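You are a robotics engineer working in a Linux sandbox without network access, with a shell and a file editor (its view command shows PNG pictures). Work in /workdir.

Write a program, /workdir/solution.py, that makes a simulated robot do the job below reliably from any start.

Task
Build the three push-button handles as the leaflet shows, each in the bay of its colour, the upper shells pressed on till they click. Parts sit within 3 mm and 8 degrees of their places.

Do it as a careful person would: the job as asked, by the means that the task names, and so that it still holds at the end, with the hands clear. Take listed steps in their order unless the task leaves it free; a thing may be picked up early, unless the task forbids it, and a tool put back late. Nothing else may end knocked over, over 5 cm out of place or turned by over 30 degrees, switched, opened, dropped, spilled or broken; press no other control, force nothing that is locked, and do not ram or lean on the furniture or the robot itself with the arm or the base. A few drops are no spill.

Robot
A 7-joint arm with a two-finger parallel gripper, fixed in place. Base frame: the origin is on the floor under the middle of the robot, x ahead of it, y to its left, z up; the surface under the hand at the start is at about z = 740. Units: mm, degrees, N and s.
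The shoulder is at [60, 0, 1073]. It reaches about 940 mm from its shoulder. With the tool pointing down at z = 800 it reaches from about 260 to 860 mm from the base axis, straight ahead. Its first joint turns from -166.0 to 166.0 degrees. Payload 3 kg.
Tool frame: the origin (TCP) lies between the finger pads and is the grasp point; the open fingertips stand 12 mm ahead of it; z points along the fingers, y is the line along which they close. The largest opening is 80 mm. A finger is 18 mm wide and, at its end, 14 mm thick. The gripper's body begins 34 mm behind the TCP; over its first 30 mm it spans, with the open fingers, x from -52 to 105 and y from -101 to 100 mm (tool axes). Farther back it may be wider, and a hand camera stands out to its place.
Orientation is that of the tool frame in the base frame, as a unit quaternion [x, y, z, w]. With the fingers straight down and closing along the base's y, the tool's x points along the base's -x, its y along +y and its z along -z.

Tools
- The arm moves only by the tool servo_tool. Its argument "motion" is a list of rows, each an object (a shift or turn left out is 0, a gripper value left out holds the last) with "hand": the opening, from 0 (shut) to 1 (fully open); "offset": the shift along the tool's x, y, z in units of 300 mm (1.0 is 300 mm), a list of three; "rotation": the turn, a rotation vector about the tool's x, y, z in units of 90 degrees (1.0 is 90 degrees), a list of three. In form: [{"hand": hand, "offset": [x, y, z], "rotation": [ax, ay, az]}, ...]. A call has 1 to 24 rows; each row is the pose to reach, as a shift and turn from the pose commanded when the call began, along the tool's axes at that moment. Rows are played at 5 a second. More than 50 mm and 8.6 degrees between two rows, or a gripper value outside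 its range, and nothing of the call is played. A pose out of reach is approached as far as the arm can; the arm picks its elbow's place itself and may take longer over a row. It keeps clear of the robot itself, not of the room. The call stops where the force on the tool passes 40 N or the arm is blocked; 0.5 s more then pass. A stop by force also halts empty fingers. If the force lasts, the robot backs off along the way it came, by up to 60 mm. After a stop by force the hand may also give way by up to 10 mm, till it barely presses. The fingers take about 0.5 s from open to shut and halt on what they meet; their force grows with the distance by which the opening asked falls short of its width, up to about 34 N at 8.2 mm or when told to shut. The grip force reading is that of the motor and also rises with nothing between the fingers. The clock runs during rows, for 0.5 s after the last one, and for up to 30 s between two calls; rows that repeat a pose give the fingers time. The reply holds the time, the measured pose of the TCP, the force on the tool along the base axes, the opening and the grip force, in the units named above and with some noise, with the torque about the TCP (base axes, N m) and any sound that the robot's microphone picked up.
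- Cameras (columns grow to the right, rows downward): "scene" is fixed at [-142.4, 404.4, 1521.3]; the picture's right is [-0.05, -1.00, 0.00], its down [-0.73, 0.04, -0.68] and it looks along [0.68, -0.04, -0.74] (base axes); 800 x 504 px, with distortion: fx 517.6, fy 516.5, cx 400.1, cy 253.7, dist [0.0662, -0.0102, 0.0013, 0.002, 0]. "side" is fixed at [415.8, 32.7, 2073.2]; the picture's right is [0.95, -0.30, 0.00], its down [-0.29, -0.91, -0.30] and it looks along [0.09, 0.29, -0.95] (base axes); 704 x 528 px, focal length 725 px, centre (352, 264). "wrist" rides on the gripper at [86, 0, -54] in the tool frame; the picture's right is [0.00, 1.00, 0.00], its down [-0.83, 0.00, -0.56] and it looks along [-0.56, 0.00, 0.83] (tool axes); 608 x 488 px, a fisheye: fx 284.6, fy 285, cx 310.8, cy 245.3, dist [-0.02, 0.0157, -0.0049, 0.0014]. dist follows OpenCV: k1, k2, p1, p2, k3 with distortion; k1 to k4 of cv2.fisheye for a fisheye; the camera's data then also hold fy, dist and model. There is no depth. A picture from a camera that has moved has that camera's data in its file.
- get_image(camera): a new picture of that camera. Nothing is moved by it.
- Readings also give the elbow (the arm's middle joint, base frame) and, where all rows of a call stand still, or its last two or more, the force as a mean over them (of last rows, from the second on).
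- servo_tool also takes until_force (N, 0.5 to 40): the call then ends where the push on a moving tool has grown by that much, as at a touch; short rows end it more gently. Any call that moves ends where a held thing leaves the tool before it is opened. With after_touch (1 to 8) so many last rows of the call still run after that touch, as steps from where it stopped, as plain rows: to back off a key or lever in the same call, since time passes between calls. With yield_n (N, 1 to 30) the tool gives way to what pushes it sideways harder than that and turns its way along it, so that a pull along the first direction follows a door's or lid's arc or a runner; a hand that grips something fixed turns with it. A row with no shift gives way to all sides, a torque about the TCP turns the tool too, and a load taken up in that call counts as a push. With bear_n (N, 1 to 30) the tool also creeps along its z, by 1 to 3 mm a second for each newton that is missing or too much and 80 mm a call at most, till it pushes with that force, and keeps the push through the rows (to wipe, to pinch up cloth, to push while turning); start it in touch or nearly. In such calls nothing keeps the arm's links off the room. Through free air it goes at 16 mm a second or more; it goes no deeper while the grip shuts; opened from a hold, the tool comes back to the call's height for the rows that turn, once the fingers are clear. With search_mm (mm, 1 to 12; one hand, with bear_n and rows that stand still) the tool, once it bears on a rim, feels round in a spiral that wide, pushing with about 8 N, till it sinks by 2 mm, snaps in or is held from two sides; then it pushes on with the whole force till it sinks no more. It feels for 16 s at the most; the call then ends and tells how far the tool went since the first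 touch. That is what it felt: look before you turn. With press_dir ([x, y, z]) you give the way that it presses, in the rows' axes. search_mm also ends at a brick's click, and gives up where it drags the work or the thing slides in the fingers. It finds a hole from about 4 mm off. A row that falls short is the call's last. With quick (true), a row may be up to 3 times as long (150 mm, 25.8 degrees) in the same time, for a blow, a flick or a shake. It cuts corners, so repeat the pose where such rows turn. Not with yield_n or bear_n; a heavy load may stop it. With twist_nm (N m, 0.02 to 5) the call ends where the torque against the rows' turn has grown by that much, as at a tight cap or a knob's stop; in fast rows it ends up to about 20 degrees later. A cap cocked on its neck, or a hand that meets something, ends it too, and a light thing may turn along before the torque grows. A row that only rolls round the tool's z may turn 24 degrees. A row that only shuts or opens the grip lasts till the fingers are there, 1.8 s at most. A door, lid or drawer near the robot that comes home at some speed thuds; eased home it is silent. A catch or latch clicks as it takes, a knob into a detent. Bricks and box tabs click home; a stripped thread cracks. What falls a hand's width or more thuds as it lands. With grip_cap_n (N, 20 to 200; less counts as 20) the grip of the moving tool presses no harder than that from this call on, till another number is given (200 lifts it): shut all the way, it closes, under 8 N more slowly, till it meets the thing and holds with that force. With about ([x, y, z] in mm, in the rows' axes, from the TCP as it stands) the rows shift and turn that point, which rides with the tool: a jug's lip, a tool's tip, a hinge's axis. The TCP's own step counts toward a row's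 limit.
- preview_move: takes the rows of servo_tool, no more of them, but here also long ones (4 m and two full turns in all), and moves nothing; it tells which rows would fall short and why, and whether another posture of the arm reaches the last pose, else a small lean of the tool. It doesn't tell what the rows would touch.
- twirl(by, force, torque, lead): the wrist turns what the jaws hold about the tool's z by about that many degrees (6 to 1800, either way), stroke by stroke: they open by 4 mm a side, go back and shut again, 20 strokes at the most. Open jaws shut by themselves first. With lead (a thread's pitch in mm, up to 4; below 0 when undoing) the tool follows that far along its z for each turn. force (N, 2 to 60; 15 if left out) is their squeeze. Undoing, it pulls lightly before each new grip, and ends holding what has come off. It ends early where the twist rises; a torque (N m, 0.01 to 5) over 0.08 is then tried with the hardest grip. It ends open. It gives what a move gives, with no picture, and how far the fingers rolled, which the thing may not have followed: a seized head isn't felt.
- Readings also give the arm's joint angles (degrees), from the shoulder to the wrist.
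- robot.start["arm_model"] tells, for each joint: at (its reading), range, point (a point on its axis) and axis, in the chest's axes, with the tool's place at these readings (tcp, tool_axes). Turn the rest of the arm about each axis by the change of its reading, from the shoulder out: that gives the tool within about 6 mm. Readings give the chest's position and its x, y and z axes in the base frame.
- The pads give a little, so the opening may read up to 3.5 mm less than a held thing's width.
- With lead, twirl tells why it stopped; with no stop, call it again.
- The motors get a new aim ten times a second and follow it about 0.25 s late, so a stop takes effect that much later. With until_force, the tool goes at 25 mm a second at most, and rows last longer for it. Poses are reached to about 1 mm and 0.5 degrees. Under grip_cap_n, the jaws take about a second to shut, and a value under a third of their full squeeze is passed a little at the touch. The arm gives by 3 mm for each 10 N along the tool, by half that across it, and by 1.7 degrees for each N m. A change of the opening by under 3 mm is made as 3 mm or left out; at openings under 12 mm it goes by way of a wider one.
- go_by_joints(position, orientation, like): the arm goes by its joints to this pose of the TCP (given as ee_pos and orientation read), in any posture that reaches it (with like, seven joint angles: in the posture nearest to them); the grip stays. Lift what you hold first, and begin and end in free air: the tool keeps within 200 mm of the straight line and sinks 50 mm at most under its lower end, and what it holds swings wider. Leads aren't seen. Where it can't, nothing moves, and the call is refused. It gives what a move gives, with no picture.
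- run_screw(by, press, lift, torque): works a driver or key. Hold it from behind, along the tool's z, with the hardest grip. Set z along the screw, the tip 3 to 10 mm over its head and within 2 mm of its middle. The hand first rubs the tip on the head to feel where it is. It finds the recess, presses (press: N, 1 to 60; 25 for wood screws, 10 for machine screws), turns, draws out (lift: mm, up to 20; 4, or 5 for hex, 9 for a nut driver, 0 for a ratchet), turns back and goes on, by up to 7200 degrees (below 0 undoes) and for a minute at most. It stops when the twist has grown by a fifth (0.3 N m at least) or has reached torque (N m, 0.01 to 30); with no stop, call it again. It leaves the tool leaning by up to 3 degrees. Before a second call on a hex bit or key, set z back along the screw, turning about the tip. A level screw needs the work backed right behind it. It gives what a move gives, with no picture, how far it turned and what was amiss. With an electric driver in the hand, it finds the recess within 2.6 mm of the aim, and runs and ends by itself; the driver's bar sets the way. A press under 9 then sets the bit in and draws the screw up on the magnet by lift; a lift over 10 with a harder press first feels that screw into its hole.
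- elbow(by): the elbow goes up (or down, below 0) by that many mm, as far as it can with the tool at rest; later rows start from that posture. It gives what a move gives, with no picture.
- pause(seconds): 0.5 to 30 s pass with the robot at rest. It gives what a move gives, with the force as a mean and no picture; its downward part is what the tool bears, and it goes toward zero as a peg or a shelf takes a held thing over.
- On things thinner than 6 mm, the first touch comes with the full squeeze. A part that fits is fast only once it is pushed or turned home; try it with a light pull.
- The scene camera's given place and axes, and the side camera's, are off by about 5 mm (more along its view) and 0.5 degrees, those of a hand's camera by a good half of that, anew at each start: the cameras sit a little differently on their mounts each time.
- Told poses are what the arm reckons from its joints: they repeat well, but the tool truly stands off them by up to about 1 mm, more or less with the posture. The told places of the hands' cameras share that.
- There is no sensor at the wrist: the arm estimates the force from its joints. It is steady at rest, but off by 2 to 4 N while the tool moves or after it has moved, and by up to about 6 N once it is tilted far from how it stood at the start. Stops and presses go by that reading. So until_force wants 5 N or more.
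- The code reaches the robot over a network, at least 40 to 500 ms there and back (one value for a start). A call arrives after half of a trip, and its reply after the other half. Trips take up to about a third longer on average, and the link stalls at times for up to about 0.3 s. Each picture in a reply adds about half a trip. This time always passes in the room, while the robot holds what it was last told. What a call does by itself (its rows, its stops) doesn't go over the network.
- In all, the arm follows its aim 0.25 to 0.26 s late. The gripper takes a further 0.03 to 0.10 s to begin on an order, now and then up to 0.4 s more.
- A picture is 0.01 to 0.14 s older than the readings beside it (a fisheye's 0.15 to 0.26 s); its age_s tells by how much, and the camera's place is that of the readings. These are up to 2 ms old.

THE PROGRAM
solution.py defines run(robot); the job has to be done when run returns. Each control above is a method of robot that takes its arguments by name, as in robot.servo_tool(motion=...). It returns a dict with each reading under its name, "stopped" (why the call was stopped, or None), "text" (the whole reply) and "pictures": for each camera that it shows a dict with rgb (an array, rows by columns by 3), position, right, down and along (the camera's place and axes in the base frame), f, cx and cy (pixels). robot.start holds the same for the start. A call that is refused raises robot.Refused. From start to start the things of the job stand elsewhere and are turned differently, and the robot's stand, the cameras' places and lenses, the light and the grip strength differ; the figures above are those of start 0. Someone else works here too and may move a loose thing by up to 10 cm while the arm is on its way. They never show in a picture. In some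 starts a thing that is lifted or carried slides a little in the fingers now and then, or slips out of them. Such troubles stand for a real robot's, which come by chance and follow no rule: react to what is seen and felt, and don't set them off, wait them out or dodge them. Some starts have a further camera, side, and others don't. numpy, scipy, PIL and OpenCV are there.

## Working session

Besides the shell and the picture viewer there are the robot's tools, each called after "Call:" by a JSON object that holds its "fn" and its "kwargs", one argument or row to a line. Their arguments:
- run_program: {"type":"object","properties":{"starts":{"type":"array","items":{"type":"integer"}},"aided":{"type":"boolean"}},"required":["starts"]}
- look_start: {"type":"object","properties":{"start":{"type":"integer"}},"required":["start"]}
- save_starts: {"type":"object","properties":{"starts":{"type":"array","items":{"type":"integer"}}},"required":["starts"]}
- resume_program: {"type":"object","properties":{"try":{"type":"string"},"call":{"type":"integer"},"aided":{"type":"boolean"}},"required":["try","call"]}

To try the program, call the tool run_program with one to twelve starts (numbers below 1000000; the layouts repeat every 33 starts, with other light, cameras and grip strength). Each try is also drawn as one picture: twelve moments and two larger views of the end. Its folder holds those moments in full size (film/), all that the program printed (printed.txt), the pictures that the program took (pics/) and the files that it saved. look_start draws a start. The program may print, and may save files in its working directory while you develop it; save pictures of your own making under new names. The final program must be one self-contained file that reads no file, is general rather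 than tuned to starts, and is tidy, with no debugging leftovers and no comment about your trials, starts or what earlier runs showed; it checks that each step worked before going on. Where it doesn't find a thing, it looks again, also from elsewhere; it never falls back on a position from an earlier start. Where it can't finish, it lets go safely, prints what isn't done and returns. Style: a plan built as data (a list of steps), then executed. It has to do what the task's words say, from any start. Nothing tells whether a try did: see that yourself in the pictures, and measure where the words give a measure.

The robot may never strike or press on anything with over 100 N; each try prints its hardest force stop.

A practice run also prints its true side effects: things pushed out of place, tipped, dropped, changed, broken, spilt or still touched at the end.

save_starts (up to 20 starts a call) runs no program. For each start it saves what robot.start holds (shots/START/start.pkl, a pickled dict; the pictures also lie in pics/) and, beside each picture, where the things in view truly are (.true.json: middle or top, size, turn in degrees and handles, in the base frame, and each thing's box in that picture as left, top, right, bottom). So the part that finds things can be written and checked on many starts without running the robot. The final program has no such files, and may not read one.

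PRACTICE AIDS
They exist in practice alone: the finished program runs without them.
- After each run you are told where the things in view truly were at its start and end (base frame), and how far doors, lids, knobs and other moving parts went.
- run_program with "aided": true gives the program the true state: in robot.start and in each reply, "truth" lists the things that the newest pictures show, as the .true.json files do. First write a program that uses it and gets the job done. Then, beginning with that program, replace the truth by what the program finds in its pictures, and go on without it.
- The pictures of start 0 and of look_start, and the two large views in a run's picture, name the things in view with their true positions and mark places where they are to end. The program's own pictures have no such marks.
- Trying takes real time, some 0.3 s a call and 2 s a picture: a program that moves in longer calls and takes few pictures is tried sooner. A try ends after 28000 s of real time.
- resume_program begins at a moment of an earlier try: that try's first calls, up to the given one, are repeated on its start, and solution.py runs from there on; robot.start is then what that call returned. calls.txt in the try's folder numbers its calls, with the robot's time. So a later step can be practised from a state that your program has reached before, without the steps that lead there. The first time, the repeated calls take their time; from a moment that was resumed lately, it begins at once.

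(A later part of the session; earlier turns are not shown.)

```bash
cd /workdir && cat src/l_scout.py
```

```text
# ---------------------------------------------------------------- looking round the bench


def looking(yaw, pitch, slant, distance):
    """The tool pose whose camera sees the origin from a distance, along a line slanted from the vertical."""
    axes = turn(Z, yaw) @ turn(Y, -pitch) @ DOWN
    sight = apply(turn(Z, yaw) @ turn(Y, -slant), -Z)
    return pose(-distance * sight - apply(axes, CAMERA)) @ axes


CLOSE_LOOKS = np.array([looking(yaw, pitch, slant, distance) for yaw in range(0, 360, 30) for distance in (110, 140, 190)
                        for pitch, slant in ((0, 0), (0, 20), (0, 38), (20, 20), (20, 45), (-20, 0), (32, 50))])
TURNED_LOOKS = [looking(yaw, pitch, slant, 170) for yaw, pitch, slant in (
    (-80, -15, 10), (-80, 20, 42), (0, 20, 42), (80, 20, 42), (80, -15, 10), (165, 0, 30))]
HIDES = {"lower": (), "socket": ("lower",), "catch": ("lower",), "button": ("lower", "catch"),
         "upper": ("lower", "socket", "catch", "button")}
SURVEY = [(x, y, -PLATE) for k, x in enumerate((-270, -120, 20)) for y in (300, 150, 0, -150, -290)[::(-1) ** k]]


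class Scout:
    """Finds the jig, the boards and the parts, and keeps track of them."""

    def __init__(self, arm):
        self.arm = arm
        self.jig = self.leaflet = self.ground = None
        self.boards, self.parts, self.misleading = [], [], []

    def set_jig(self, T):
        self.jig = pose(T[:3, 3]) @ turn(Z, heading(T[:3, 0]))
        furniture = [apply(self.jig, piece) for piece in FURNITURE] + JIG.placed(self.jig)
        furniture += [piece for shape, T in self.boards for piece in shape.placed(T)]
        leaflet = (self.jig @ shift(135, 0, -PLATE), tent(450)) if self.leaflet is None else (self.leaflet, tent(215))
        furniture += [apply(T, ends.reshape(-1, 3)) for T, ends in (leaflet, (self.jig @ OTHER_LEAFLET, tent(215)))]
        self.ground = Relief(self.jig).plus(furniture)

    def relief(self, *without):
        return self.ground.plus(piece for part in self.parts if part not in without for piece in part.pieces)

    def blanket(self):
        """The relief with room left for parts that may lie anywhere."""
        return self.relief().plus([apply(self.jig, box(*TABLE, (-PLATE, 26)))])

    def look(self, relief, tools):
        """A picture from the first of these poses that the hand can get to; None if there is none."""
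        for tool in tools:
            if self.arm.reaches(relief, tool[None])[0]:
                try:
                    self.arm.travel(relief, tool)
                    return self.arm.picture()
                except NoWay:
                    pass
        return None

    def look_at(self, point, eyes=(), near=None):
        """A close picture of a point from a direction unlike those of these eyes; near: a pose to keep the hand like."""
        relief, tools, near = self.blanket(), pose(point) @ CLOSE_LOOKS, self.arm.at if near is None else near
        sights = spread(tools, CAMERA[None])[:, 0] - point
        score = room(self.arm, relief, tools, self.arm.gap, self.arm.gap) - np.linalg.norm(sights, axis=1) / 60
        score += 0.3 * np.einsum("nij,ij->n", tools[:, :3, :3], near[:3, :3]) + 2 * unit(sights)[:, 2] * (len(eyes) < 2)
        for eye in eyes:
            score += 3 * ramp(np.linalg.norm(unit(sights) - unit(eye - point), axis=1), 0, 0.65)
        view = self.look(relief, [tools[k] for k in np.argsort(-score)[:12] if np.isfinite(score[k])])
        if view is None:
            raise NoWay("no place to look from")
        return view

    def jig_sightings(self):
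        """Rough poses of the jig from the fixed cameras, from the hand's camera and from new pictures."""
        robot = self.arm.robot
        for fresh in (False, True):
            for camera in sorted(robot.start["pictures"]):
                picture = (robot.get_image(camera=camera) if fresh else robot.start)["pictures"][camera]
                score, T = spot_jig_in(View(picture))
                if score > 0.55:
                    yield T
            for angle in (40, 0, 80, -40):
                tool = turn(Z, angle) @ shift(400, 0, TABLE_LEVEL + 340) @ DOWN
                if fresh and self.arm.line(tool):
                    score, T = spot_jig_in(self.arm.picture())
                    if score > 0.55:
                        yield T

    def find_jig(self):
        """Find the jig, and learn from it how the hand's camera sits and which colour cast it has."""
        self.arm.mount, self.arm.cast = None, (0, 0)
        for rough in self.jig_sightings():
            self.set_jig(rough)
            view = self.look(self.blanket(), [self.jig @ looking(yaw, 0, 20, 230) for yaw in (0, 60, -60)])
            score, T = spot_jig_in(view) if view else (0, None)
            if score < 0.55:
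                continue
            self.set_jig(adjust([view], JIG, T, (10, 8, 6, 4, 3, 2), (30, 30, 1), (0.1, 0.1, 10), slack=0.01)[0])
            relief = self.blanket()
            views = [view] + [v for v in (self.look(relief, [self.jig @ tool]) for tool in TURNED_LOOKS) if v]
            mount, T = calibrate(views, self.jig)
            if len(views) > 3 and agreement(views, JIG, T) > 0.45:
                self.set_jig(T)
                plate = apply(T, grid(np.arange(-36, 57, 4), np.arange(-92, 93, 4)).reshape(-1, 3))
                self.arm.mount = mount
                self.arm.cast = np.median(np.vstack([v.tint(v.project(plate)) for v in views]), 0)
                return
        raise Stuck("the jig is not to be seen")

    def pictures_of(self, places, height):
        relief, views = self.blanket(), []
        for place in places:
            ways = ((0, 0, 0), (0, 15, 8), (40, 0, 15), (-40, 0, 15), (0, 20, 25), (0, 20, 40))
            views.append(self.look(relief, [self.jig @ pose(place) @ looking(*way, height) for way in ways]))
        return [view for view in views if view]

    def survey(self):
        """Look over the whole bench and note the boards and all loose parts anew."""
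        views = self.pictures_of(SURVEY, 175)
        self.boards, self.leaflet = find_boards(views, self.jig), find_leaflet(views, self.jig)
        self.set_jig(self.jig)
        self.parts = [part for part in self.parts if part.bay]
        for y in BAY_Y.values():
            views += self.look_round(apply(self.jig, (0, y, 10)), count=1)
        self.search(views)

    def feel_height(self):
        """Touch a bare place of the jig's plate, and correct the camera's height by what is felt."""
        arm, relief = self.arm, self.relief()
        spots = [self.jig @ shift(0, y, TIP) @ turn(Z, yaw) @ DOWN for y in (0, 31, -31, 62, -62) for yaw in (0, 180)]
        arm.set_gap(0, 0)
        for tool in spots:
            free = relief.clears(tool[None], finger_points(0), 2, -0.1)[0] and relief.clears(tool[None], BODY_SKIN, 4, 4)[0]
            view = self.look(relief, [shift(0, 0, 36) @ tool]) if free else None
            if view:
                tool = self.register(view) @ tool
                touched = (not arm.line(shift(0, 0, 5) @ tool, 6, until_force=8)
                           or not arm.line(shift(0, 0, -7) @ tool, 1.5, until_force=6))
                error = arm.at[2, 3] - tool[2, 3]
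                arm.rise(40)
                if touched and abs(error) < 4:
                    arm.mount = pose(error * view.pose[2, :3]) @ arm.mount
                    self.boards = [(shape, shift(0, 0, error) @ T) for shape, T in self.boards]
                    self.leaflet = shift(0, 0, error) @ self.leaflet
                    self.set_jig(shift(0, 0, error) @ self.jig)
                    for part in self.parts:
                        part.pose = shift(0, 0, error) @ part.pose
                    return

    def missing(self, colour):
        """The shells of a colour, or the small parts if colour is None, that are not all accounted for."""
        known = [part.kind for part in self.parts if part.colour == colour]
        return [kind for kind in (SHELLS if colour else INNARDS) if known.count(kind) < (1 if colour else 3)]

    def complete(self):
        return not any(self.missing(colour) for colour in COLOURS + (None,))

    def search(self, views, centre=None, radius=np.inf):
        """Find the missing parts in these views, with a closer look where they leave doubt."""
        evidence = [Evidence(view, self, self.parts) for view in views]

        def note(sighting):
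            self.parts.append(Part(sighting.kind, sighting.colour, sighting.true_pose))
            for e in evidence:
                e.explain(self.parts[-1])

        for colour in COLOURS + (None,):
            tried, doubtful = [], []
            while self.missing(colour) and len(tried) < (4 if colour else 18 if centre is None else 6):
                places = [p for _, p in peaks(evidence, self.ground, colour, tried)
                          if centre is None or np.linalg.norm(p - centre) < radius]
                if not places:
                    break
                tried.append(places[0])
                near = best_views(evidence, places[0], 4)
                if near:
                    kinds = self.missing(colour) if colour else INNARDS
                    sighting = identify(kinds, colour, near, places[0], self.levels(places[0]), 11)
                    if sighting.clear and all(np.linalg.norm(p - places[0]) > 20 for p in self.misleading):
                        note(sighting)
                    else:
                        doubtful.append(sighting)
            reserve = []
            for sighting in sorted(doubtful, key=lambda s: -s.rating)[:8 if centre is None else 3]:
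                closer = self.look_round(sighting.middle) if self.missing(colour) and self.is_new(sighting) else []
                if closer:
                    sighting = self.sight(self.missing(colour) if colour else INNARDS, colour, closer, sighting.middle, 10)
                    if sighting.fair and sighting.edges > 0.52:
                        note(sighting)
                    elif sighting.fair:
                        reserve.append(sighting)
            for sighting in sorted(reserve, key=lambda s: -s.rating):
                if sighting.kind in self.missing(colour) and self.is_new(sighting):
                    note(sighting)

    def is_new(self, sighting):
        return all(np.linalg.norm(part.middle - sighting.middle) > 9 for part in self.parts)

    def look_round(self, point, views=(), count=2):
        """These views of a point, made up to a number with close ones from other sides as far as there are any."""
        views = list(views)
        try:
            while len(views) < count:
                views.append(self.look_at(point, [view.eye for view in views]))
        except NoWay:
            pass
        return views

    def levels(self, point, part=None):
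        """The heights at which a part near a point may rest, the floors of the seated lower shells included."""
        levels = levels_near(self.relief(*(other for other in self.parts if other is part or not other.bay)), point)
        for lower in (self.seated(KINDS["lower"], bay) for bay in COLOURS):
            if lower and lower.kind.shape.distance(apply(inv(lower.pose), point[None]) * (1, 1, 0) + 12 * Z)[0] < 0:
                return [lower.pose[2, 3] + z for z in (4, 10, 15, 21)]
        return levels

    def sight(self, kinds, colour, views, point, radius, part=None):
        """What some close views show near a point; part: the one that is expected there."""
        others = [other for other in self.parts if other is not part]
        evidence = [Evidence(view, self, others) for view in views]
        return identify(kinds, colour, evidence, point, self.levels(point, part), radius, [part.pose] if part else ())

    def confirm(self, part, views):
        """Correct a loose part's pose from close views; if it is not there, look for it and raise Stuck."""
        sighting = self.sight([part.kind], part.colour, views, part.middle, 8, part)
        if not sighting.fair:
            self.misleading.append(part.middle)
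            self.lose(part, part.middle)
            raise Stuck("the part is not where it was expected")
        part.pose = sighting.true_pose

    def lose(self, part, point):
        """Forget where a part was and look for it: round a point, then in the bays, then everywhere."""
        self.parts.remove(part)
        x, y, _ = apply(inv(self.jig), point)
        around = [(np.clip(x + dx, -330, 90), np.clip(y + dy, -340, 320), -PLATE)
                  for dx, dy in ((-70, -65), (-70, 65), (40, 65), (40, -65))]
        self.search(self.pictures_of(around, 165), point, 170)
        for middle in (apply(self.jig, (0, y, 12)) for y in BAY_Y.values()):
            if not self.complete() and np.linalg.norm(middle - point) < 130:
                self.search(self.look_round(middle), middle, 55)
        if not self.complete():
            self.survey()

    def register(self, view, held=()):
        """The shift and turn by which the jig is seen to stand off its place from this posture of the arm."""
        blockers = [(part.kind.shape, part.pose) for part in self.parts if np.linalg.norm(part.middle - self.jig[:3, 3]) < 170]
        T = adjust([view], JIG, self.jig, (5, 4, 3, 2, 2), 1.5, 0.2, blockers + list(held), 0.01)[0]
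        return T @ inv(self.jig)

    def seated(self, kind, bay):
        return next((part for part in self.parts if part.kind is kind and part.bay == bay), None)

    def seat(self, kind, bay):
        """The pose that a part has in its bay, going by the parts that are there already."""
        lower, catch = self.seated(KINDS["lower"], bay), self.seated(KINDS["catch"], bay)
        T = self.jig @ shift(0, BAY_Y[bay], 0)
        if lower and kind.name != "lower":
            T = pose((lower.pose - T)[:3, 3] * (0.6, 0.6, 0)) @ T
        T = T @ kind.seat
        if catch and kind.name == "button":
            T = pose((catch.pose - T)[:3, 3] * (0.8, 0.8, 0)) @ T
        return T

    def lead_in(self, kind, bay):
        """A shift from a part's seat that it keeps on its way down, and the height at which it gives it up.

        So the catch's nose passes the socket's end, and the upper shell's hole goes over the button.
        """
        button = self.seated(KINDS["button"], bay)
        if kind.name == "catch":
            return [(2.2 * self.jig[:3, 0], 13.0)]
        if kind.name == "upper" and button:
            return [((button.middle - apply(self.seat(kind, bay), (12, 0, 0))) * (0.8, 0.8, 0), 3.5)]
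        return []

    def measure(self, part, views):
        """Likely poses of a part that should sit in its bay, each with how well the views bear it out."""
        shape = part.kind.shape
        blockers = [(JIG, self.jig)] + [
            (other.kind.shape.screen if other.kind.name == "lower" else other.kind.shape, other.pose)
            for other in self.parts if other.bay and other is not part]
        fits = [adjust(views, shape, shift(0, 0, z) @ part.pose, reaches, mm, degrees, blockers, 0.2)[0] for z in (0, 2)
                for reaches, mm, degrees in (((5, 4, 3, 2, 2), 2, 4), ((3, 3, 2, 2, 2), 1, 1.5))]
        return [(T, agreement(views, shape, T, blockers)) for T in fits]

    def sits(self, part, views):
        """Whether the views show a part in its seat; if so, its pose is corrected by them."""
        kind = part.kind
        fits = self.measure(part, [view.within(self.register(view)) for view in views])
        seat = self.jig @ shift(0, BAY_Y[part.bay], 0) @ kind.seat
        proud, enough = 2.0 if kind.name == "upper" else 0.0, max(0.39, max(seen for _, seen in fits) - 0.04)
        for T, seen in sorted(fits, key=lambda fit: -fit[1]):
            off = apply(T, kind.shape.middle) - apply(seat, kind.shape.middle)
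            in_place = np.linalg.norm(off[:2]) < 2.8 and -2.8 < off[2] < 2.5 + proud and mismatch(kind, T, seat)[1] < 6.5
            if in_place and seen >= enough:
                part.pose = pose(off * (1, 1, 0)) @ seat
                return True
        return False

    def proves_seated(self, part, views):
        """Whether a part shows in its seat in these views or in further pairs of them, which are added to the list."""
        for count in (len(views), len(views) + 2, len(views) + 4):
            views[:] = self.look_round(part.middle, views, count)
            if self.sits(part, views[-2:]):
                return True
        return False

    def inspect(self, bay, views=()):
        """Check from two sides the parts that show in a bay; one that doesn't sit right counts as loose again."""
        parts = [part for part in (self.seated(kind, bay) for kind in reversed(KINDS.values())) if part]
        hidden = {name for part in parts for name in HIDES[part.kind.name]}
        parts = [part for part in parts if part.kind.name not in hidden]
        views = self.look_round(np.mean([part.middle for part in parts], 0), views) if parts else []
        for part in parts:
            if not self.proves_seated(part, views):
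                part.bay = None
                self.confirm(part, views[-3:])
                raise Stuck(f"the {part.kind.name} does not sit right")
```

```bash
cd /workdir && cat src/a_base.py src/d_models.py src/d_parts.py src/h_bench.py src/i_arm.py
```

```text
import copy
import itertools
import math

import cv2
import numpy as np
from scipy import ndimage
from scipy.spatial import ConvexHull
from scipy.spatial.transform import Rotation

# ---------------------------------------------------------------- poses (4 x 4, mm)

X, Y, Z = np.eye(3)


def pose(place=(0, 0, 0), axes=None):
    T = np.eye(4)
    T[:3, 3] = place
    if axes is not None:
        T[:3, :3] = axes
    return T


def shift(x, y, z):
    return pose((x, y, z))


def turn(axis, degrees):
    return pose(axes=cv2.Rodrigues(np.asarray(axis, float) * math.radians(degrees))[0])


def twist(v):
    """The pose for a shift v[:3] and a rotation vector v[3:] in radians."""
    return pose(v[:3], cv2.Rodrigues(np.array(v[3:6], float))[0])


def inv(T):
    return pose(-T[:3, :3].T @ T[:3, 3], T[:3, :3].T)


def apply(T, points):
    return np.asarray(points, float) @ T[:3, :3].T + T[:3, 3]


def spread(poses, points):
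    """The points as each of many poses carries them."""
    return points @ poses[:, :3, :3].transpose(0, 2, 1) + poses[:, None, :3, 3]


def grid(xs, ys, z=0.0):
    x, y = np.meshgrid(xs, ys, indexing="ij")
    return np.stack([x, y, np.full(x.shape, float(z))], -1)


def ramp(x, zero, one):
    return np.clip((x - zero) / (one - zero), 0, 1)


def rotvec(T):
    return Rotation.from_matrix(T[:3, :3]).as_rotvec()


def apart(A, B):
    """Distance (mm) and angle (degrees) between two poses."""
    cos = (np.sum(A[:3, :3] * B[:3, :3]) - 1) / 2
    return np.linalg.norm(A[:3, 3] - B[:3, 3]), math.degrees(math.acos(min(1.0, max(-1.0, cos))))


def unit(v):
    v = np.asarray(v, float)
    return v / (np.linalg.norm(v, axis=-1, keepdims=True) + 1e-12)


def heading(v):
    return math.degrees(math.atan2(v[1], v[0]))


def align(a, b):
    """The smallest turn that takes direction a to direction b."""
    axis = np.cross(a, b)
    return turn(unit(axis), math.degrees(math.atan2(np.linalg.norm(axis), np.dot(a, b))))


def about(point, T):
    """T carried out about a point instead of the origin."""
    return pose(point) @ T @ pose(-np.asarray(point, float))


def tool_pose(reading):
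    return pose(reading["ee_pos"], Rotation.from_quat(reading["orientation"]).as_matrix())


def lean(tool):
    """How far the fingers point away from straight down, in degrees."""
    return np.degrees(np.arccos(np.clip(-tool[..., 2, 2], -1, 1)))


DOWN = pose(axes=np.diag([-1.0, 1.0, -1.0]))

# ---------------------------------------------------------------- the kit
# Each part's frame is that of the finished handle: x away from the colour label, z up.

COLOURS = ("red", "yellow", "teal")
BAY_Y = {"red": 62.0, "yellow": 0.0, "teal": -62.0}
TABLE_LEVEL, PLATE = 740.0, 8.0


def rectangle(xs, ys, z):
    return loop(np.array([(xs[0], ys[0], z), (xs[1], ys[0], z), (xs[1], ys[1], z), (xs[0], ys[1], z)], float))


def shell_body(height):
    """A shell's outside with its round back at z = 0."""
    insets = [(7.7 - 7.7 * math.sin(a), 9 - 9 * math.cos(a)) for a in np.radians((0, 25, 47, 68, 90))]
    return np.vstack([rounded(39 - d, 17 - d, 11 - d, z) for d, z in insets + [(0, height)]])


def shell_walls(z0, z1):
    return ([box((-32, 32), (14.2 * s, 16.8 * s), (z0, z1)) for s in (1, -1)]
            + [box((36.2, 38.8), (-11, 11), (z0, z1))]
            + [box((-38.8, -36.2), (6.5 * s, 11 * s), (z0, z1)) for s in (1, -1)])


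def inner_rim(z):
    return [(a, b) for a, b in loop(rounded(36, 14, 8, z)) if a[0] + b[0] > -71.9]


def in_notch(points):
    return (points[:, 0] < -38) & (np.abs(points[:, 1]) < 6.3)


def lower_shell():
    ribs = [((x + d, 7.2 * s, 12), (x + d, 13.5 * s, 12)) for x in (-28.5, -8.5) for d in (-1.1, 1.1) for s in (1, -1)]
    ribs += [((x + d, -6, 9.2), (x + d, 6, 9.2)) for x in (-29, -9, -37.5) for d in (-1.5, 1.5)]
    ribs += [((-38.9, 6.3 * s, 15), (-36, 6.3 * s, 15)) for s in (1, -1)]
    pocket = [((23.5, -11, 11.6), (23.5, 11, 11.6)), ((21.4, -8, 12.4), (21.4, 8, 12.4))]
    for s in (1, -1):
        pocket += [((4, y * s, z), (20, y * s, z)) for y, z in ((9.4, 12.4), (11.5, 11.5))]
        pocket += [((x, 4.5 * s, z), (x, 11 * s, z)) for x, z in ((0.5, 11.5), (2.6, 12.2))]
    eye = np.vstack([ring(4.5, z, 41.5, 12) for z in (6, 10)])
    return Shape([shell_body(15), eye], [(inner_rim(15) + ribs + pocket, Z)], step=2,
                 skip=lambda p: in_notch(p) & (p[:, 2] > 9),
                 screens=shell_walls(8, 14.9) + [shell_body(9) * (0.99, 0.98, 0.97) + (0, 0, 0.1)])


def upper_shell():
    body = shell_body(15) * (1, 1, -1) + (0, 0, 15)
    lip = np.vstack([rounded(35, 13.5, 8, z, 3) for z in (-3, 1)])
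    notch = [((-39, -6.3, 6.3), (-39, 6.3, 6.3))] + [((-39, 6.3 * s, 0), (-39, 6.3 * s, 6.3)) for s in (1, -1)]
    hole = [(a, b, n, unit(((12, 0, 0) - (a + b) / 2) * (1, 1, 0)))
            for z, n in ((15.1, Z), (12.2, -Z)) for a, b in loop(ring(7.25, z, 12))]
    return Shape([body, lip], [(notch, -X), (inner_rim(0), -Z)], hole, step=2, screens=[box((-34, 34), (-13, 13), (1, 8))],
                 skip=lambda p: (in_notch(p) & (p[:, 2] < 6)) | (p[:, 2] < -0.1))


def socket():
    return Shape([box((-18, 18), (-6, 6), (-6, 6)), box((-14, -11), (-9, 9), (-9, 9))])


def catch():
    mouth = rectangle((-4.2, 4.2), (-4.2, 4.2), 19)
    foot = rectangle((-3.2, 3.2), (-3.2, 3.2), 0)
    return Shape([box((-8, 8), (-8, 8), (0, 19)), box((-13.4, -7), (-2.8, 2.8), (0, 11.7))], [(mouth, Z), (foot, -Z)])


def button():
    return Shape([np.vstack([ring(r, z) for r, z in rings]) for rings in (
        ((2, 0), (2.8, 1), (2.8, 9)), ((9.5, 8), (9.5, 10.5)), ((7, 9), (7, 18.5), (5.5, 20)))])


def jig(walls=True):
    pieces, labels = [box((-62, 62), (-100, 100), (-PLATE, 0))], []
    wall = ((0, 0), (0, 8), (1.2, 10.2), (4, 10.2), (4, 0))
    for y in BAY_Y.values():
        labels += rectangle((-58.5, -46.5), (y - 16, y + 16), 0.3)
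        pieces.append([(-39.5 - d, y + w, z) for d, z in wall for w in (-18, 18)])
        for s in (1, -1):
            pieces += [[(e * x, y + s * (17.5 + d), z) for d, z in wall for x in (17.7, 42.5)] for e in (1, -1)]
            pieces.append([(39.5 + d, y + s * w, z) for d, z in wall for w in (6, 18)])
    return Shape(pieces if walls else pieces[:1], [(labels, Z)], step=2.5, skip=lambda p: p[:, 2] < -1)


def board(half_width, fittings=()):
    return Shape([box((-110, 110), (-half_width, half_width), (0, 9))] + list(fittings), step=4, skip=lambda p: p[:, 2] < 1)


CUPS = [np.vstack([ring(7, z, -70, 12) for z in (8, 19)]) + (0, y, 0) for y in (-52, 0, 52)]
BOARDS = (board(85), board(80, CUPS + [box((56, 79), (-70, 70), (8, 19))]))
JIG, BARE_JIG = jig(), jig(walls=False)
LEAFLET = Shape([apply(shift(0, 0, 5) @ turn(Y, 30), box((0, 1), (-210, 210), (0, 297)))], step=6)
TIP = 12.3  # how far the finger tips stand ahead of the TCP


def tent(half_width):
    """The room that a leaflet takes with its stand: the corners of its two ends, seen from the middle of its foot."""
    return np.array([[(-5, y, 0), (152, y, 272), (215, y, 0)] for y in (-half_width, half_width)], float)


def fingers(gap, tip=TIP):
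    """The convex pieces of both fingers in the tool frame."""
    h = gap / 2
    pieces = [box((-9, 9), (h, h + 14), (-6.5, tip)),
              np.vstack([box((-9, 9), (h + 7, h + 14), (-6.5,)), box((-10, 10), (h + 12, h + 26), (-23,))]),
              box((-10, 10), (h + 12, h + 26), (-34, -23))]
    return pieces + [p * (1, -1, 1) for p in pieces]

# ---------------------------------------------------------------- what is known of each kind of part


class Kind:
    """A kind of part.

    seat: its place in the bay; rests: the ways it can lie, upright first;
    coats: its colours in the order of painting, as (name, convex patch, the direction it shows from or None);
    seems: how much higher than it is its bevels and its shadow make it look on a top.
    """

    def __init__(self, name, shape, seat, rests, coats, seems=0.0):
        self.name, self.shape, self.seat, self.coats, self.seems = name, shape, shift(*seat), coats, seems
        self.is_shell, self.is_round = name in ("lower", "upper"), name == "button"
        self.rests = [shift(0, 0, -apply(R, shape.corners)[:, 2].min()) @ R for R in rests]
        step = 3.5 if self.is_shell else 2.0
        points, normals = skin(shape.pieces, step)
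        outside = shape.distance(points + 0.3 * normals) > 0
        self.skin, self.normals, self.patch = points[outside], normals[outside], step ** 2
        self.paint = np.full(len(self.skin), coats[0][0], object)
        for paint, patch, _ in coats:
            self.paint[((self.skin > patch.min(0) - 0.1) & (self.skin < patch.max(0) + 0.1)).all(1)] = paint


def kinds():
    flat = np.eye(4)
    shell_rests = [flat, turn(X, 180), turn(X, 90), turn(X, -90)]
    lower, metal, white, black, upper = lower_shell(), socket(), catch(), button(), upper_shell()
    body, nose = white.pieces
    return [
        Kind("lower", lower, (0, 0, 0), shell_rests, [("own", p, None) for p in lower.pieces]),
        Kind("socket", metal, (-21, 0, 15), [turn(Y, 5.9), turn(Y, 90), turn(Y, -90)],
             [("metal", p, None) for p in metal.pieces], -1.4),
        Kind("catch", white, (12, 0, 3), [flat, turn(X, 90), turn(X, -90), turn(Y, 90), turn(X, 180)],
             [("brass", nose, None), ("white", body, None), ("brass", np.minimum(nose, (-8.3, 9, 19)), -X)], 0.8),
        Kind("button", black, (12, 0, 14), [flat, turn(Y, 47), turn(Y, 107), turn(Y, 180)],
             [("dark", p, None) for p in black.pieces]),
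        Kind("upper", upper, (0, 0, 15), shell_rests,
             [("own", p, None) for p in upper.pieces] + [("hole", ring(7, 15, 12), Z)])]


KINDS = {kind.name: kind for kind in kinds()}
SHELLS = [KINDS["lower"], KINDS["upper"]]
INNARDS = [KINDS["socket"], KINDS["catch"], KINDS["button"]]


class Part:
    """One part on the bench; bay is set once it has been put in; tried: the tool poses at which it has been gripped."""

    def __init__(self, kind, colour, T):
        self.kind, self.colour, self.pose, self.bay, self.tried = kind, colour, T, None, []

    @property
    def middle(self):
        return apply(self.pose, self.kind.shape.middle)

    @property
    def pieces(self):
        return self.kind.shape.placed(self.pose)

# ---------------------------------------------------------------- the bench and the room that the hand needs
# The furniture is given in the jig's frame: the jig is screwed to the bench.

TABLE = ((-390, 195), (-412, 352))
FURNITURE = [
    box((-470, 520), (-560, -425), (-PLATE, 2000)),  # side wall
    box((430, 520), (-560, 800), (-PLATE, 2000)),  # back wall
    box((-92, 113), (356, 487), (-PLATE, 2)),  # the other kit's board
    box((-76, -36), (370, 410), (0, 23)),  # its cap
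    box((-7, 25), (374, 406), (0, 49)),  # its runner
    box((63, 85), (379, 401), (0, 27)),  # its sleeve
    box((-80, 95), (425, 480), (0, 45)),  # its other parts
    box((-70, 70), (515, 700), (-PLATE, 40)),  # its jig
]
OTHER_LEAFLET = shift(197, 566, -PLATE)

FINGER_SKIN = np.vstack([skin(fingers(0)[:1], 4)[0], skin(fingers(0)[1:3], 8)[0]])
BODY_SKIN = np.vstack([
    skin([np.vstack([box((-20, 20), (-101, 101), (-34,)), box((-31, 31), (-101, 101), (-70, -100))])], 13)[0],
    skin([box((72, 107), (-20, 20), (-83, -49)), box((-52, -29), (-17, 17), (-83, -47)),
          box((30, 75), (-8, 8), (-100, -65))], 13)[0],
    skin([np.vstack([ring(1, z) * (48, 92, 1) for z in (-100, -160)]),
          np.vstack([ring(52, z) for z in (-160, -275)])], 30)[0]])
BALL = unit(np.array([p for p in itertools.product((-1, 0, 1), repeat=3) if any(p)]))
FOREARM = np.array([(0, 0, 56), (0, 78, 55), (70, 85, 42), (140, 55, 50), (220, 0, 60)])  # balls: back, aside, radius
CAMERA = np.array([86.0, 0, -54])


def finger_points(gap):
    one = FINGER_SKIN + (0, gap / 2, 0)
    return np.vstack([one, one * (1, -1, 1)])


class Relief:
    """The height of everything on the bench, on a millimetre grid in the jig's frame."""

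    ORIGIN = np.array([-470, -560])

    def __init__(self, frame, heights=None):
        self.frame, self.back = frame, inv(frame)
        self.heights = np.full((990, 1360), -PLATE, np.float32) if heights is None else heights
        self.widened = {0: self.heights}

    def plus(self, pieces):
        """A copy with further convex pieces (base frame) standing on it."""
        heights = self.heights.copy()
        for piece in pieces:
            hull = ConvexHull(apply(self.back, piece) - np.r_[self.ORIGIN, 0])
            low = np.maximum(np.floor(hull.min_bound[:2]), 0).astype(int)
            high = np.minimum(np.ceil(hull.max_bound[:2]) + 1, heights.shape).astype(int)
            if (high <= low).any():
                continue
            x, y = np.ogrid[low[0]:high[0], low[1]:high[1]]
            top = np.full(high - low, hull.max_bound[2], np.float32)
            for a, b, c, d in hull.equations[hull.equations[:, 2] > 0.02]:
                np.minimum(top, -(a * x + b * y + d) / c, out=top)
            inside = np.zeros(top.shape, np.uint8)
            outline = cv2.convexHull(np.round(16 * (hull.points[:, :2] - low)[:, ::-1]).astype(np.int32))
            cv2.fillConvexPoly(inside, outline, 1, shift=4)
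            window = heights[low[0]:high[0], low[1]:high[1]]
            np.maximum(window, top, out=window, where=inside > 0)
        return Relief(self.frame, heights)

    def above(self, points, radius=0):
        """How high each point stands over all that is within a radius of it."""
        if radius not in self.widened:
            disc = cv2.getStructuringElement(cv2.MORPH_ELLIPSE, (2 * radius + 1,) * 2)
            self.widened[radius] = cv2.dilate(self.heights, disc)
        local = apply(self.back, points)
        cell = np.clip(local[..., :2] - self.ORIGIN + 0.5, 0, np.array(self.heights.shape) - 1).astype(int)
        return local[..., 2] - self.widened[radius][cell[..., 0], cell[..., 1]]

    def free_radius(self, spots):
        """How far it is from spots of the bare table (jig's frame) to the nearest thing."""
        distance = cv2.distanceTransform((self.heights < 0.5 - PLATE).astype(np.uint8), cv2.DIST_L2, 5)
        return distance[tuple((spots[:, :2] - self.ORIGIN).astype(int).T)]

    def clears(self, poses, points, radius, height):
        return self.above(spread(poses, points), radius).min(1) >= height

# ---------------------------------------------------------------- moving


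class Stuck(Exception):
    """A step could not be done this time."""


class NoWay(Stuck):
    """The hand has no free way to a pose."""


class Arm:
    """Moves of the tool, all given as poses in the base frame."""

    def __init__(self, robot):
        self.robot = robot
        self.kinematics = Kinematics(robot.start)
        self.reading, self.aim = robot.start, tool_pose(robot.start)
        self.tool_from_camera = inv(View(robot.start["pictures"]["wrist"]).told) @ self.aim
        self.mount, self.cast, self.clicks = None, (0, 0), 0

    @property
    def at(self):
        return tool_pose(self.reading)

    @property
    def gap(self):
        return min(self.reading["finger_gap"], 80.0)

    def note(self, reading, aim):
        """Take in the reply to a move toward a pose; tells whether the move ran to its end."""
        self.reading = reading
        self.clicks += any(sound in str(reading.get("heard")) for sound in ("snap", "click"))
        self.aim = self.at if reading["stopped"] or apart(aim, self.at)[0] > 15 else aim
        return not reading["stopped"]

    def line(self, goal, step=30.0, gap=None, **options):
        """Go straight to a pose; tells whether the move ran to its end."""
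        while True:
            change = inv(self.aim) @ goal
            offset, rotation = change[:3, 3], np.degrees(rotvec(change))
            n = max(1, math.ceil(np.linalg.norm(offset) / step), math.ceil(np.linalg.norm(rotation) / 6))
            shares = np.arange(1, min(n, 24) + 1) / n
            rows = [{"offset": (offset * k / 300).tolist(), "rotation": (rotation * k / 90).tolist()} for k in shares]
            if gap is not None:
                rows[0]["hand"] = gap / 80
            aim = self.aim @ twist(np.r_[offset, np.radians(rotation)] * shares[-1])
            ended = self.note(self.robot.servo_tool(motion=rows, **options), aim)
            if n <= 24 or not ended or self.aim is not aim:
                return ended

    def set_gap(self, *gaps):
        """Move the fingers through these openings in turn."""
        self.note(self.robot.servo_tool(motion=[{"hand": min(1.0, gap / 80)} for gap in gaps]), self.aim)

    def rise(self, height):
        return self.line(shift(0, 0, height) @ self.aim, 12)

    def feel_round(self, width):
        """Bear down lightly and feel round in a spiral till the held part sinks."""
        down = -self.aim[2, :3]
        self.note(self.robot.servo_tool(motion=[{}, {}], bear_n=8, search_mm=width, press_dir=down.tolist()), self.aim)
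        self.aim = self.at

    def picture(self):
        self.note(self.robot.pause(seconds=0.5), self.aim)
        return View(self.robot.get_image(camera="wrist")["pictures"]["wrist"], self)

    def links_clear(self, relief, postures, margin):
        """Whether the wrist and the forearm keep off everything in each posture."""
        points, axes, _ = self.kinematics.chain(postures)
        balls = [(points[:, 4] - back * axes[:, 4] + aside * axes[:, 5])[:, None] + radius * BALL
                 for back, aside, radius in FOREARM]
        return relief.above(np.concatenate(balls, 1), 12).min(1) >= margin

    def reaches(self, relief, tools):
        """Which tool poses the arm can take with its links clear."""
        if not len(tools):
            return np.zeros(0, bool)
        postures, fine = self.kinematics.solve(tools)
        return fine & self.links_clear(relief, postures, 14)

    def way_is_free(self, relief, postures, points):
        """Whether a move by the joints through these postures keeps clear, or no less so than its ends are."""
        legs = [np.linspace(a, b, 8 + int(np.abs(b - a).max() * 25)) for a, b in zip(postures, postures[1:])]
        tools = [self.kinematics.chain(leg)[2] for leg in legs]
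        for way in (T[:, :3, 3] for T in tools):
            strays = np.linalg.norm(way - np.linspace(way[0], way[-1], len(way)), axis=1).max()
            if strays > 185 or way[:, 2].min() < way[[0, -1], 2].min() - 42:
                return False
        moved = spread(np.concatenate(tools), points)
        for radius, height in ((4, 4), (12, 12)):
            slack = relief.above(moved, radius).min(1)
            if slack.min() < height <= slack[[0, -1]].min():
                return False
        return relief.above(moved, 1).min() > 1 and self.links_clear(relief, np.vstack(legs), 4).all()

    def route(self, relief, goal, rise, detour):
        """The stops on a way to a pose, with their postures; None if one is out of reach.

        rise: how far the hand goes straight up first and straight down last, where it can;
        detour: go by way of the room over the middle of the bench, with the hand upright.
        """
        ends = np.array([self.at, goal])
        raised = shift(0, 0, rise) @ ends
        stops = list(np.where(self.kinematics.solve(raised)[1][:, None, None], raised, ends))
        if detour:
            middle = apply(relief.frame, (-130, 0, 130 + rise))
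            stops[1:1] = [pose(np.r_[0.35 * T[:2, 3] + 0.65 * middle[:2], middle[2]], align(T[:3, 2], -Z)[:3, :3] @ T[:3, :3])
                          for T in ends]
        postures, fine = self.kinematics.solve(stops)
        if apart(stops[0], self.at)[0] < 1:
            postures[0] = np.radians(self.reading["joint angles"])
        return (stops, postures) if fine[1:].all() else None

    def travel(self, relief, goal, load=None):
        """Go to a pose through free air, over everything between; load: points of what the fingers hold."""
        points = np.vstack([finger_points(self.gap)[::3], BODY_SKIN] + ([] if load is None else [load]))
        for detour, rise in ((False, 0), (False, 25), (False, 60), (True, 0), (False, 120), (True, 25), (True, 70)):
            route = self.route(relief, goal, rise, detour)
            if route and self.way_is_free(relief, route[1], points):
                try:
                    return self.follow(*route, goal)
                except self.robot.Refused:
                    pass
        raise NoWay("no free way for the hand")

    def follow(self, stops, postures, goal):
        if apart(stops[0], self.at)[0] > 1 and not self.line(stops[0]):
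            raise Stuck("the hand met something on its way up")
        for stop, posture in zip(stops[1:], postures[1:]):
            reading = self.robot.go_by_joints(position=stop[:3, 3].tolist(), like=np.degrees(posture).tolist(),
                                              orientation=Rotation.from_matrix(stop[:3, :3]).as_quat().tolist())
            if not self.note(reading, stop):
                raise Stuck("the hand met something on its way")
        if apart(stops[-1], goal)[0] > 1 and not self.line(goal):
            raise Stuck("the hand met something on its way down")
```

```bash
cd /workdir && cat dev/trace.py dev/rp.py dev/t41.py dev/t42.py; cat dev/x_drag.py; ls runs/014_start12
```

```text
# ---- development tracing
import pickle, time as _time, traceback
_LOG=[]; _f=open('trace.txt','w'); _N=[0]; _ROBOT=[None]
np.set_printoptions(precision=2,suppress=True,linewidth=200)
def _say(*a): print('[%d]'%_N[0],*a,file=_f,flush=True)
def _p(T,J=None):
    if J is not None: T=inv(J)@T
    return '%s yaw %.1f tilt %.1f'%(T[:3,3],heading(T[:3,0]),np.degrees(np.arccos(np.clip(T[2,2],-1,1))))
class _Spy:
    def __init__(s,r): s.r=r; s.start=r.start; s.Refused=r.Refused
    def __getattr__(s,name):
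        def call(**k):
            try: out=getattr(s.r,name)(**k)
            except s.Refused as e:
                _say('REFUSED',name,e); _LOG.append((name,k,str(e))); raise
            _N[0]+=1
            lite={q:v for q,v in out.items() if q!='pictures'}
            if out.get('pictures'):
                lite['pictures']={c:{q:v for q,v in p.items() if q!='rgb'} for c,p in out['pictures'].items()}
                for c,p in out['pictures'].items(): p['call']=_N[0]
            _LOG.append((name,k,lite))
            odd=[l[:60] for l in out.get('text','').split('\n') if l and l.split(':')[0] not in ('time_s','ee_pos','orientation','wrist_force','mean force','moment','finger_gap','gripper_force','joint angles','elbow','chest position','chest axes','stopped','stops so far') and not l.startswith(('joints allow','stopped','truth','hardest'))]
            if name!='get_image' and (out.get('stopped') or odd): _say('   ',name,'stop:',str(out.get('stopped')).split(';')[0].replace('the force on the tool changed by as much as was asked','touch')[:70],odd,'z %.1f'%(out['ee_pos'][2]-(_B[0].scout.jig[2,3] if _B[0].scout.jig is not None else 0)),'F',out['wrist_force'],'gap',out['finger_gap'])
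            return out
        return call
_vi=View.__init__
def _view_init(s,picture,*a,**k): _vi(s,picture,*a,**k); s.call=picture.get('call',0)
View.__init__=_view_init
_EV=[]
def _wrap(owner,name,show,before=None):
    old=owner[name] if isinstance(owner,dict) else getattr(owner,name)
    def new(*a,**k):
        t=_time.process_time(); pre=before(*a,**k) if before else None
        out=old(*a,**k); text=show(out,pre,*a,**k)
        if text is not None: _say(name,text,'(%.1fs)'%(_time.process_time()-t))
        return out
    if isinstance(owner,dict): owner[name]=new
    else: setattr(owner,name,new)
_B=[None]
def _state():
    sc=_B[0].scout
    return dict(leaflet=sc.leaflet,jig=sc.jig,mount=_B[0].arm.mount,cast=_B[0].arm.cast,boards=[(BOARDS.index(b),T) for b,T in sc.boards],parts=[(p.kind.name,p.colour,p.pose,p.bay) for p in sc.parts])
def _ev(kind,**k): _EV.append(dict(_state(),event=kind,call=_N[0],**k))
def _s_ident(o,pre,kinds,colour,evidence,point,levels,radius,seeds=(),*a,**k):
    _ev('identify',kinds=[q.name for q in kinds],colour=colour,views=[e.view.call for e in evidence],point=point,levels=levels,radius=radius,seeds=seeds,found=(o.kind.name,o.pose))
    return '%s %s %s mid %s r %.0f e %.2f/%.2f p %.2f b %.0f %s views %s'%('CLEAR' if o.clear else 'fair' if o.fair else 'POOR',colour,o.kind.name,apply(o.pose,o.kind.shape.middle).round(1),o.rating,o.edges,o.latest,o.paint,o.brass,_p(o.pose).split(']')[1],[e.view.call for e in evidence])
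_wrap(globals(),'identify',_s_ident)
def _s_grasp(g,pre,arm,relief,part,seat):
    _ev('grasp',part=(part.kind.name,part.colour,part.pose),seat=seat,at=arm.at)
    return None if 0 else 'NONE' if g is None else '%s direct %s firm %s w %.0f open %.0f lean %.0f roll %.0f yaw %.0f tip %s'%(part.kind.name,g.direct,g.firm,g.width,g.opening,lean(g.tool),np.degrees(np.arcsin(g.tool[2,1])),heading(g.tool[:3,0]),apply(g.hold,(0,0,TIP)))
_wrap(globals(),'choose_grasp',_s_grasp)
_wrap(Scout,'register',lambda o,pre,s,v,held=():'%s yaw %.2f'%(apply(inv(s.jig)@o@s.jig,(0,0,0)),heading(o[:3,0])) if held else None)
_wrap(Builder,'sink',lambda o,pre,s,goal,stages:'%s %s off %s calls %d'%(s.part.kind.name,o,s.scout.jig[:3,:3].T@(s.arm.at-goal)[:3,3],_N[0]-pre),lambda *a:_N[0])
def _s_measure(o,pre,s,part,views,*a,**k):
    bay=part.bay; o=max(o,key=lambda f:f[1])
    _ev('measure',part=(part.kind.name,part.colour,pre),bay=bay,views=[v.call for v in views],found=o)
    return '%s %s off %s agree %s'%(part.kind.name,bay,_p(o[0],s.jig@shift(0,BAY_Y[bay],0)@part.kind.seat),np.array(o[1:]))
_wrap(Scout,'measure',_s_measure,lambda s,part,*a,**k:part.pose)
def _s_hold(o,pre,s,view,*a,**k):
    _ev('hold',part=s.part.kind.name,before=pre,after=s.hold,views=[view.call])
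    D=inv(s.hold)@pre
    return '%s %s moved %s rot %s agree %.2f gap %.1f'%(s.part.kind.name,o,apply(inv(s.hold),s.part.kind.shape.middle)-apply(inv(pre),s.part.kind.shape.middle),np.degrees(rotvec(D)),agreement([view.within(view.tool)],s.part.kind.shape,inv(s.hold)),s.arm.gap)
_wrap(Builder,'see_hold',_s_hold,lambda s,*a,**k:s.hold)
_wrap(Builder,'drag',lambda o,pre,s,part,tool,move:'%s lean %.0f by %s went %s'%(part.kind.name,lean(tool),move,part.middle-pre),lambda s,part,*a:part.middle)
_wrap(Builder,'take',lambda o,pre,s,part,g:'gap %.1f'%s.arm.gap)
_wrap(Builder,'let_go',lambda o,pre,s:'%s at %s F %s'%(o.kind.name,_p(o.pose,s.scout.jig),s.arm.reading['wrist_force']))
_wrap(Scout,'lose',lambda o,pre,s,part,point:'%s at %s'%(part.kind.name,point))
_wrap(Scout,'feel_height',lambda o,pre,s:'%.2f'%(s.jig[2,3]-pre),lambda s:s.jig[2,3])
_wrap(Scout,'find_jig',lambda o,pre,s:_p(s.jig))
_wrap(Scout,'search',lambda o,pre,s,*a,**k:'known %d missing %s'%(len(s.parts),[(c,q.name) for c in COLOURS+(None,) for q in s.missing(c)]))
_bi=Builder.__init__
def _binit(s,r): _bi(s,r); _B[0]=s
Builder.__init__=_binit
def _step(name,action):
    def go(*a):
        _say('=====',name,'t=%.0f'%_B[0].arm.reading['time_s'])
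        try: return action(*a)
        except Stuck as e:
            _say('STUCK',e); _N.append(1)
            if len(_N)>16: raise RuntimeError('too many')
            raise
    return go
PLAN=[(n,_step(n,a),g) for n,a,g in PLAN]
_run=run
def run(robot):
    try: _run(_Spy(robot))
    except Exception: _say(traceback.format_exc()); raise
    finally:
        _say('end t=%.0f cpu %.0f'%(_B[0].arm.reading['time_s'],_time.process_time()))
        pickle.dump(({k:v for k,v in robot.start.items() if k!='pictures'},_LOG,_EV),open('trace.pkl','wb'))
from lib import *
class Run:
    def __init__(s,name):
        s.dir=sorted(glob.glob(f'/workdir/runs/{name}*'))[-1] if '_' in str(name) else sorted(glob.glob(f'/workdir/runs/*_start{name}'))[-1]
        s.start,log,s.ev=pickle.load(open(s.dir+'/trace.pkl','rb')); s.log=[None]+[l for l in log if not isinstance(l[2],str)]
        s.pics=sorted(glob.glob(s.dir+'/pics/*_wrist.png'),key=lambda f:int(f.split('/')[-1].split('_')[0]))[1:]
        s.calls=[i for i,l in enumerate(s.log) if l and l[0]=='get_image' and l[1]['camera']=='wrist']
        s.start['pictures']={'wrist':loadpic(s.dir+'/pics/000_wrist.png')}
        class R: start=s.start
        s.arm=Arm(R)
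        s.number=int(s.dir.split('start')[1])
    def view(s,call,e):
        p=dict(s.log[call][2]['pictures']['wrist']); p['rgb']=cv2.imread(s.pics[s.calls.index(call)])[:,:,::-1].copy()
        a=s.arm; a.mount=e['mount']; a.cast=e['cast']; a.reading=s.log[call-1][2]; v=View(p,a); v.call=call; return v
    def events(s,kind,call=None): return [e for e in s.ev if e['event']==kind and (call is None or e['call']==call)]
    def scout(s,e):
        class R: start=s.start
        arm=Arm(R); arm.mount=e['mount']; arm.cast=e['cast']; arm.reading=[l[2] for l in s.log[1:e['call']+1] if 'ee_pos' in l[2]][-1]
        sc=Scout(arm); sc.boards=[(BOARDS[k],T) for k,T in e['boards']]; sc.leaflet=e.get('leaflet',e['jig']@shift(197,0,-8)); sc.set_jig(e['jig'])
        for k,c,T,b in e['parts']:
            p=Part(KINDS[k],c,T); p.bay=b; sc.parts.append(p)
        return sc
def nearest(sc,name,T): return min((p for p in sc.parts if p.kind.name==name),key=lambda p:np.linalg.norm(p.pose[:3,3]-T[:3,3]))
from rp import *
for n,calls in (('014_start3',(265,274,288,367)),('014_start25',(149,158,177,352,-1))):
    r=Run(n)
    for c in calls:
        e=r.events('grasp',c)[0] if c>0 else [e for e in r.events('grasp') if e['part'][0]=='lower'][-1]
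        sc=r.scout(e); part=nearest(sc,e['part'][0],e['part'][2]); t=time.time(); g=choose_grasp(sc.arm,sc.relief(part),part,e['seat']); K=sc.arm.kinematics
        print(e['call'],part.kind.name,'r %.0f'%np.linalg.norm((part.middle-K.shoulder)[:2]),'%.1fs'%(time.time()-t),g and 'direct %s firm %s w %.0f open %.0f lean %.0f spare %.0f tip %s'%(g.direct,g.firm,g.width,g.opening,lean(g.tool),K.spare_reach(g.tool[None])[0],apply(g.hold,(0,0,TIP))))
        t=time.time(); w=choose_drag(sc.arm,sc.relief(part),part); print('    drag',w and (round(lean(w[0])),w[1]),round(time.time()-t,1))
from rp import *
r=Run('014_start3'); e=r.events('grasp',274)[0]; sc=r.scout(e); part=nearest(sc,'socket',e['part'][2]); K=sc.arm.kinematics; rel=sc.relief(part)
print(part.pose,heading(part.middle-K.shoulder),rel.above(apply(part.pose,part.kind.skin)).min())
P=PINCHES['socket']; P.slants[:]=90
for sl in [(0,y) for y in (10,15,18,22,26,30)]+[(r_,y) for r_ in (-6,6) for y in (10,15,18)]:
  for s in (1,-1):
    T,h,o,sco=candidates(sc.arm,rel,part,[(sl[0],s*sl[1])],0.2,1)
    if len(h): k=sco.argmax(); print(sl,s,len(h),P.widths[h[k]],P.worth[h[k]].round(2),lean(T[k]).round(),K.spare_reach(T).max().round(1),apply(P.poses[h[k]],(0,0,TIP)))
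sq=alike(part.kind,part.pose)[0]@P.poses; piv=spread(sq,7*Z[None])[:,0]
for yaw in (-30,-22,-15,0,15,22,30):
    T=turn(Z,yaw)@sq; T[:,:3,3]=piv-7*T[:,:3,2]; sp=K.spare_reach(T); fa=fingers_above(rel,T,P.widths+10,FINGER_TIP,1); ok=(fa>0.6)&(lean(T)<85)
    k=np.flatnonzero(ok)[sp[ok].argmax()]; print(yaw,'best spare %.1f'%sp[k],'w',P.widths[k],'worth %.2f'%P.worth[k],'lean %.0f'%lean(T[k]),fa[k].round(1),(sp[ok]>0).sum(),sc.arm.reaches(rel,T[ok&(sp>0)]).sum(),K.solve(T[ok&(sp>0)])[1].sum() if (sp[ok]>0).any() else 0)
print(apply(inv(sc.jig),part.middle))
for yaw in (-30,-22,-15,-8):
    T=turn(Z,yaw)@sq; T[:,:3,3]=piv-7*T[:,:3,2]; sp=K.spare_reach(T); fa=fingers_above(rel,T,P.widths+10,FINGER_TIP,1); ok=np.flatnonzero((fa>0.6)&(lean(T)<85)&(sp>0)); ok=ok[sc.arm.reaches(rel,T[ok])]
    b=rel.above(spread(T[ok],BODY_SKIN),4); f=fingers_above(rel,T[ok],P.widths[ok]+10,FINGER_SKIN,1)
    print(yaw,lean(T[ok]).round(),b.min(1).round(),f.round(1),P.worth[ok]); k=b.min(1).argmax(); print(BODY_SKIN[b[k].argmin()],apply(inv(sc.jig)@T[ok[k]],BODY_SKIN[b[k].argmin()]))

def _drags(b):
    sc=b.scout
    todo=sorted((p for p in sc.parts),key=lambda p:p.pose[2,2]); done=[]
    for p in todo:
        if done.count(p.kind.name)>=(1 if p.kind.name in('catch','button') else 2): continue
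        done.append(p.kind.name)
        try:
            sc.confirm(p,sc.look_round(p.middle)); way=choose_drag(b.arm,sc.relief(p),p)
            if way is None: print('no drag',p.kind.name); continue
            m=p.middle; t0=np.degrees(np.arccos(p.pose[2,2])); b.drag(p,*way); m2=p.middle
            sc.confirm(p,sc.look_round(p.middle)); _say('DRAGGED',p.kind.name,'tilt %.0f'%t0,'asked',way[1],'tool',m2-m,'seen',p.middle-m,_p(p.pose))
        except Stuck as e: _say('DRAG STUCK',p.kind.name,e)
PLAN=PLAN[:3]+[('drags',_drags,())]
calls.txt
film
film.png
pics
printed.txt
solution.py
trace.pkl
trace.txt
```

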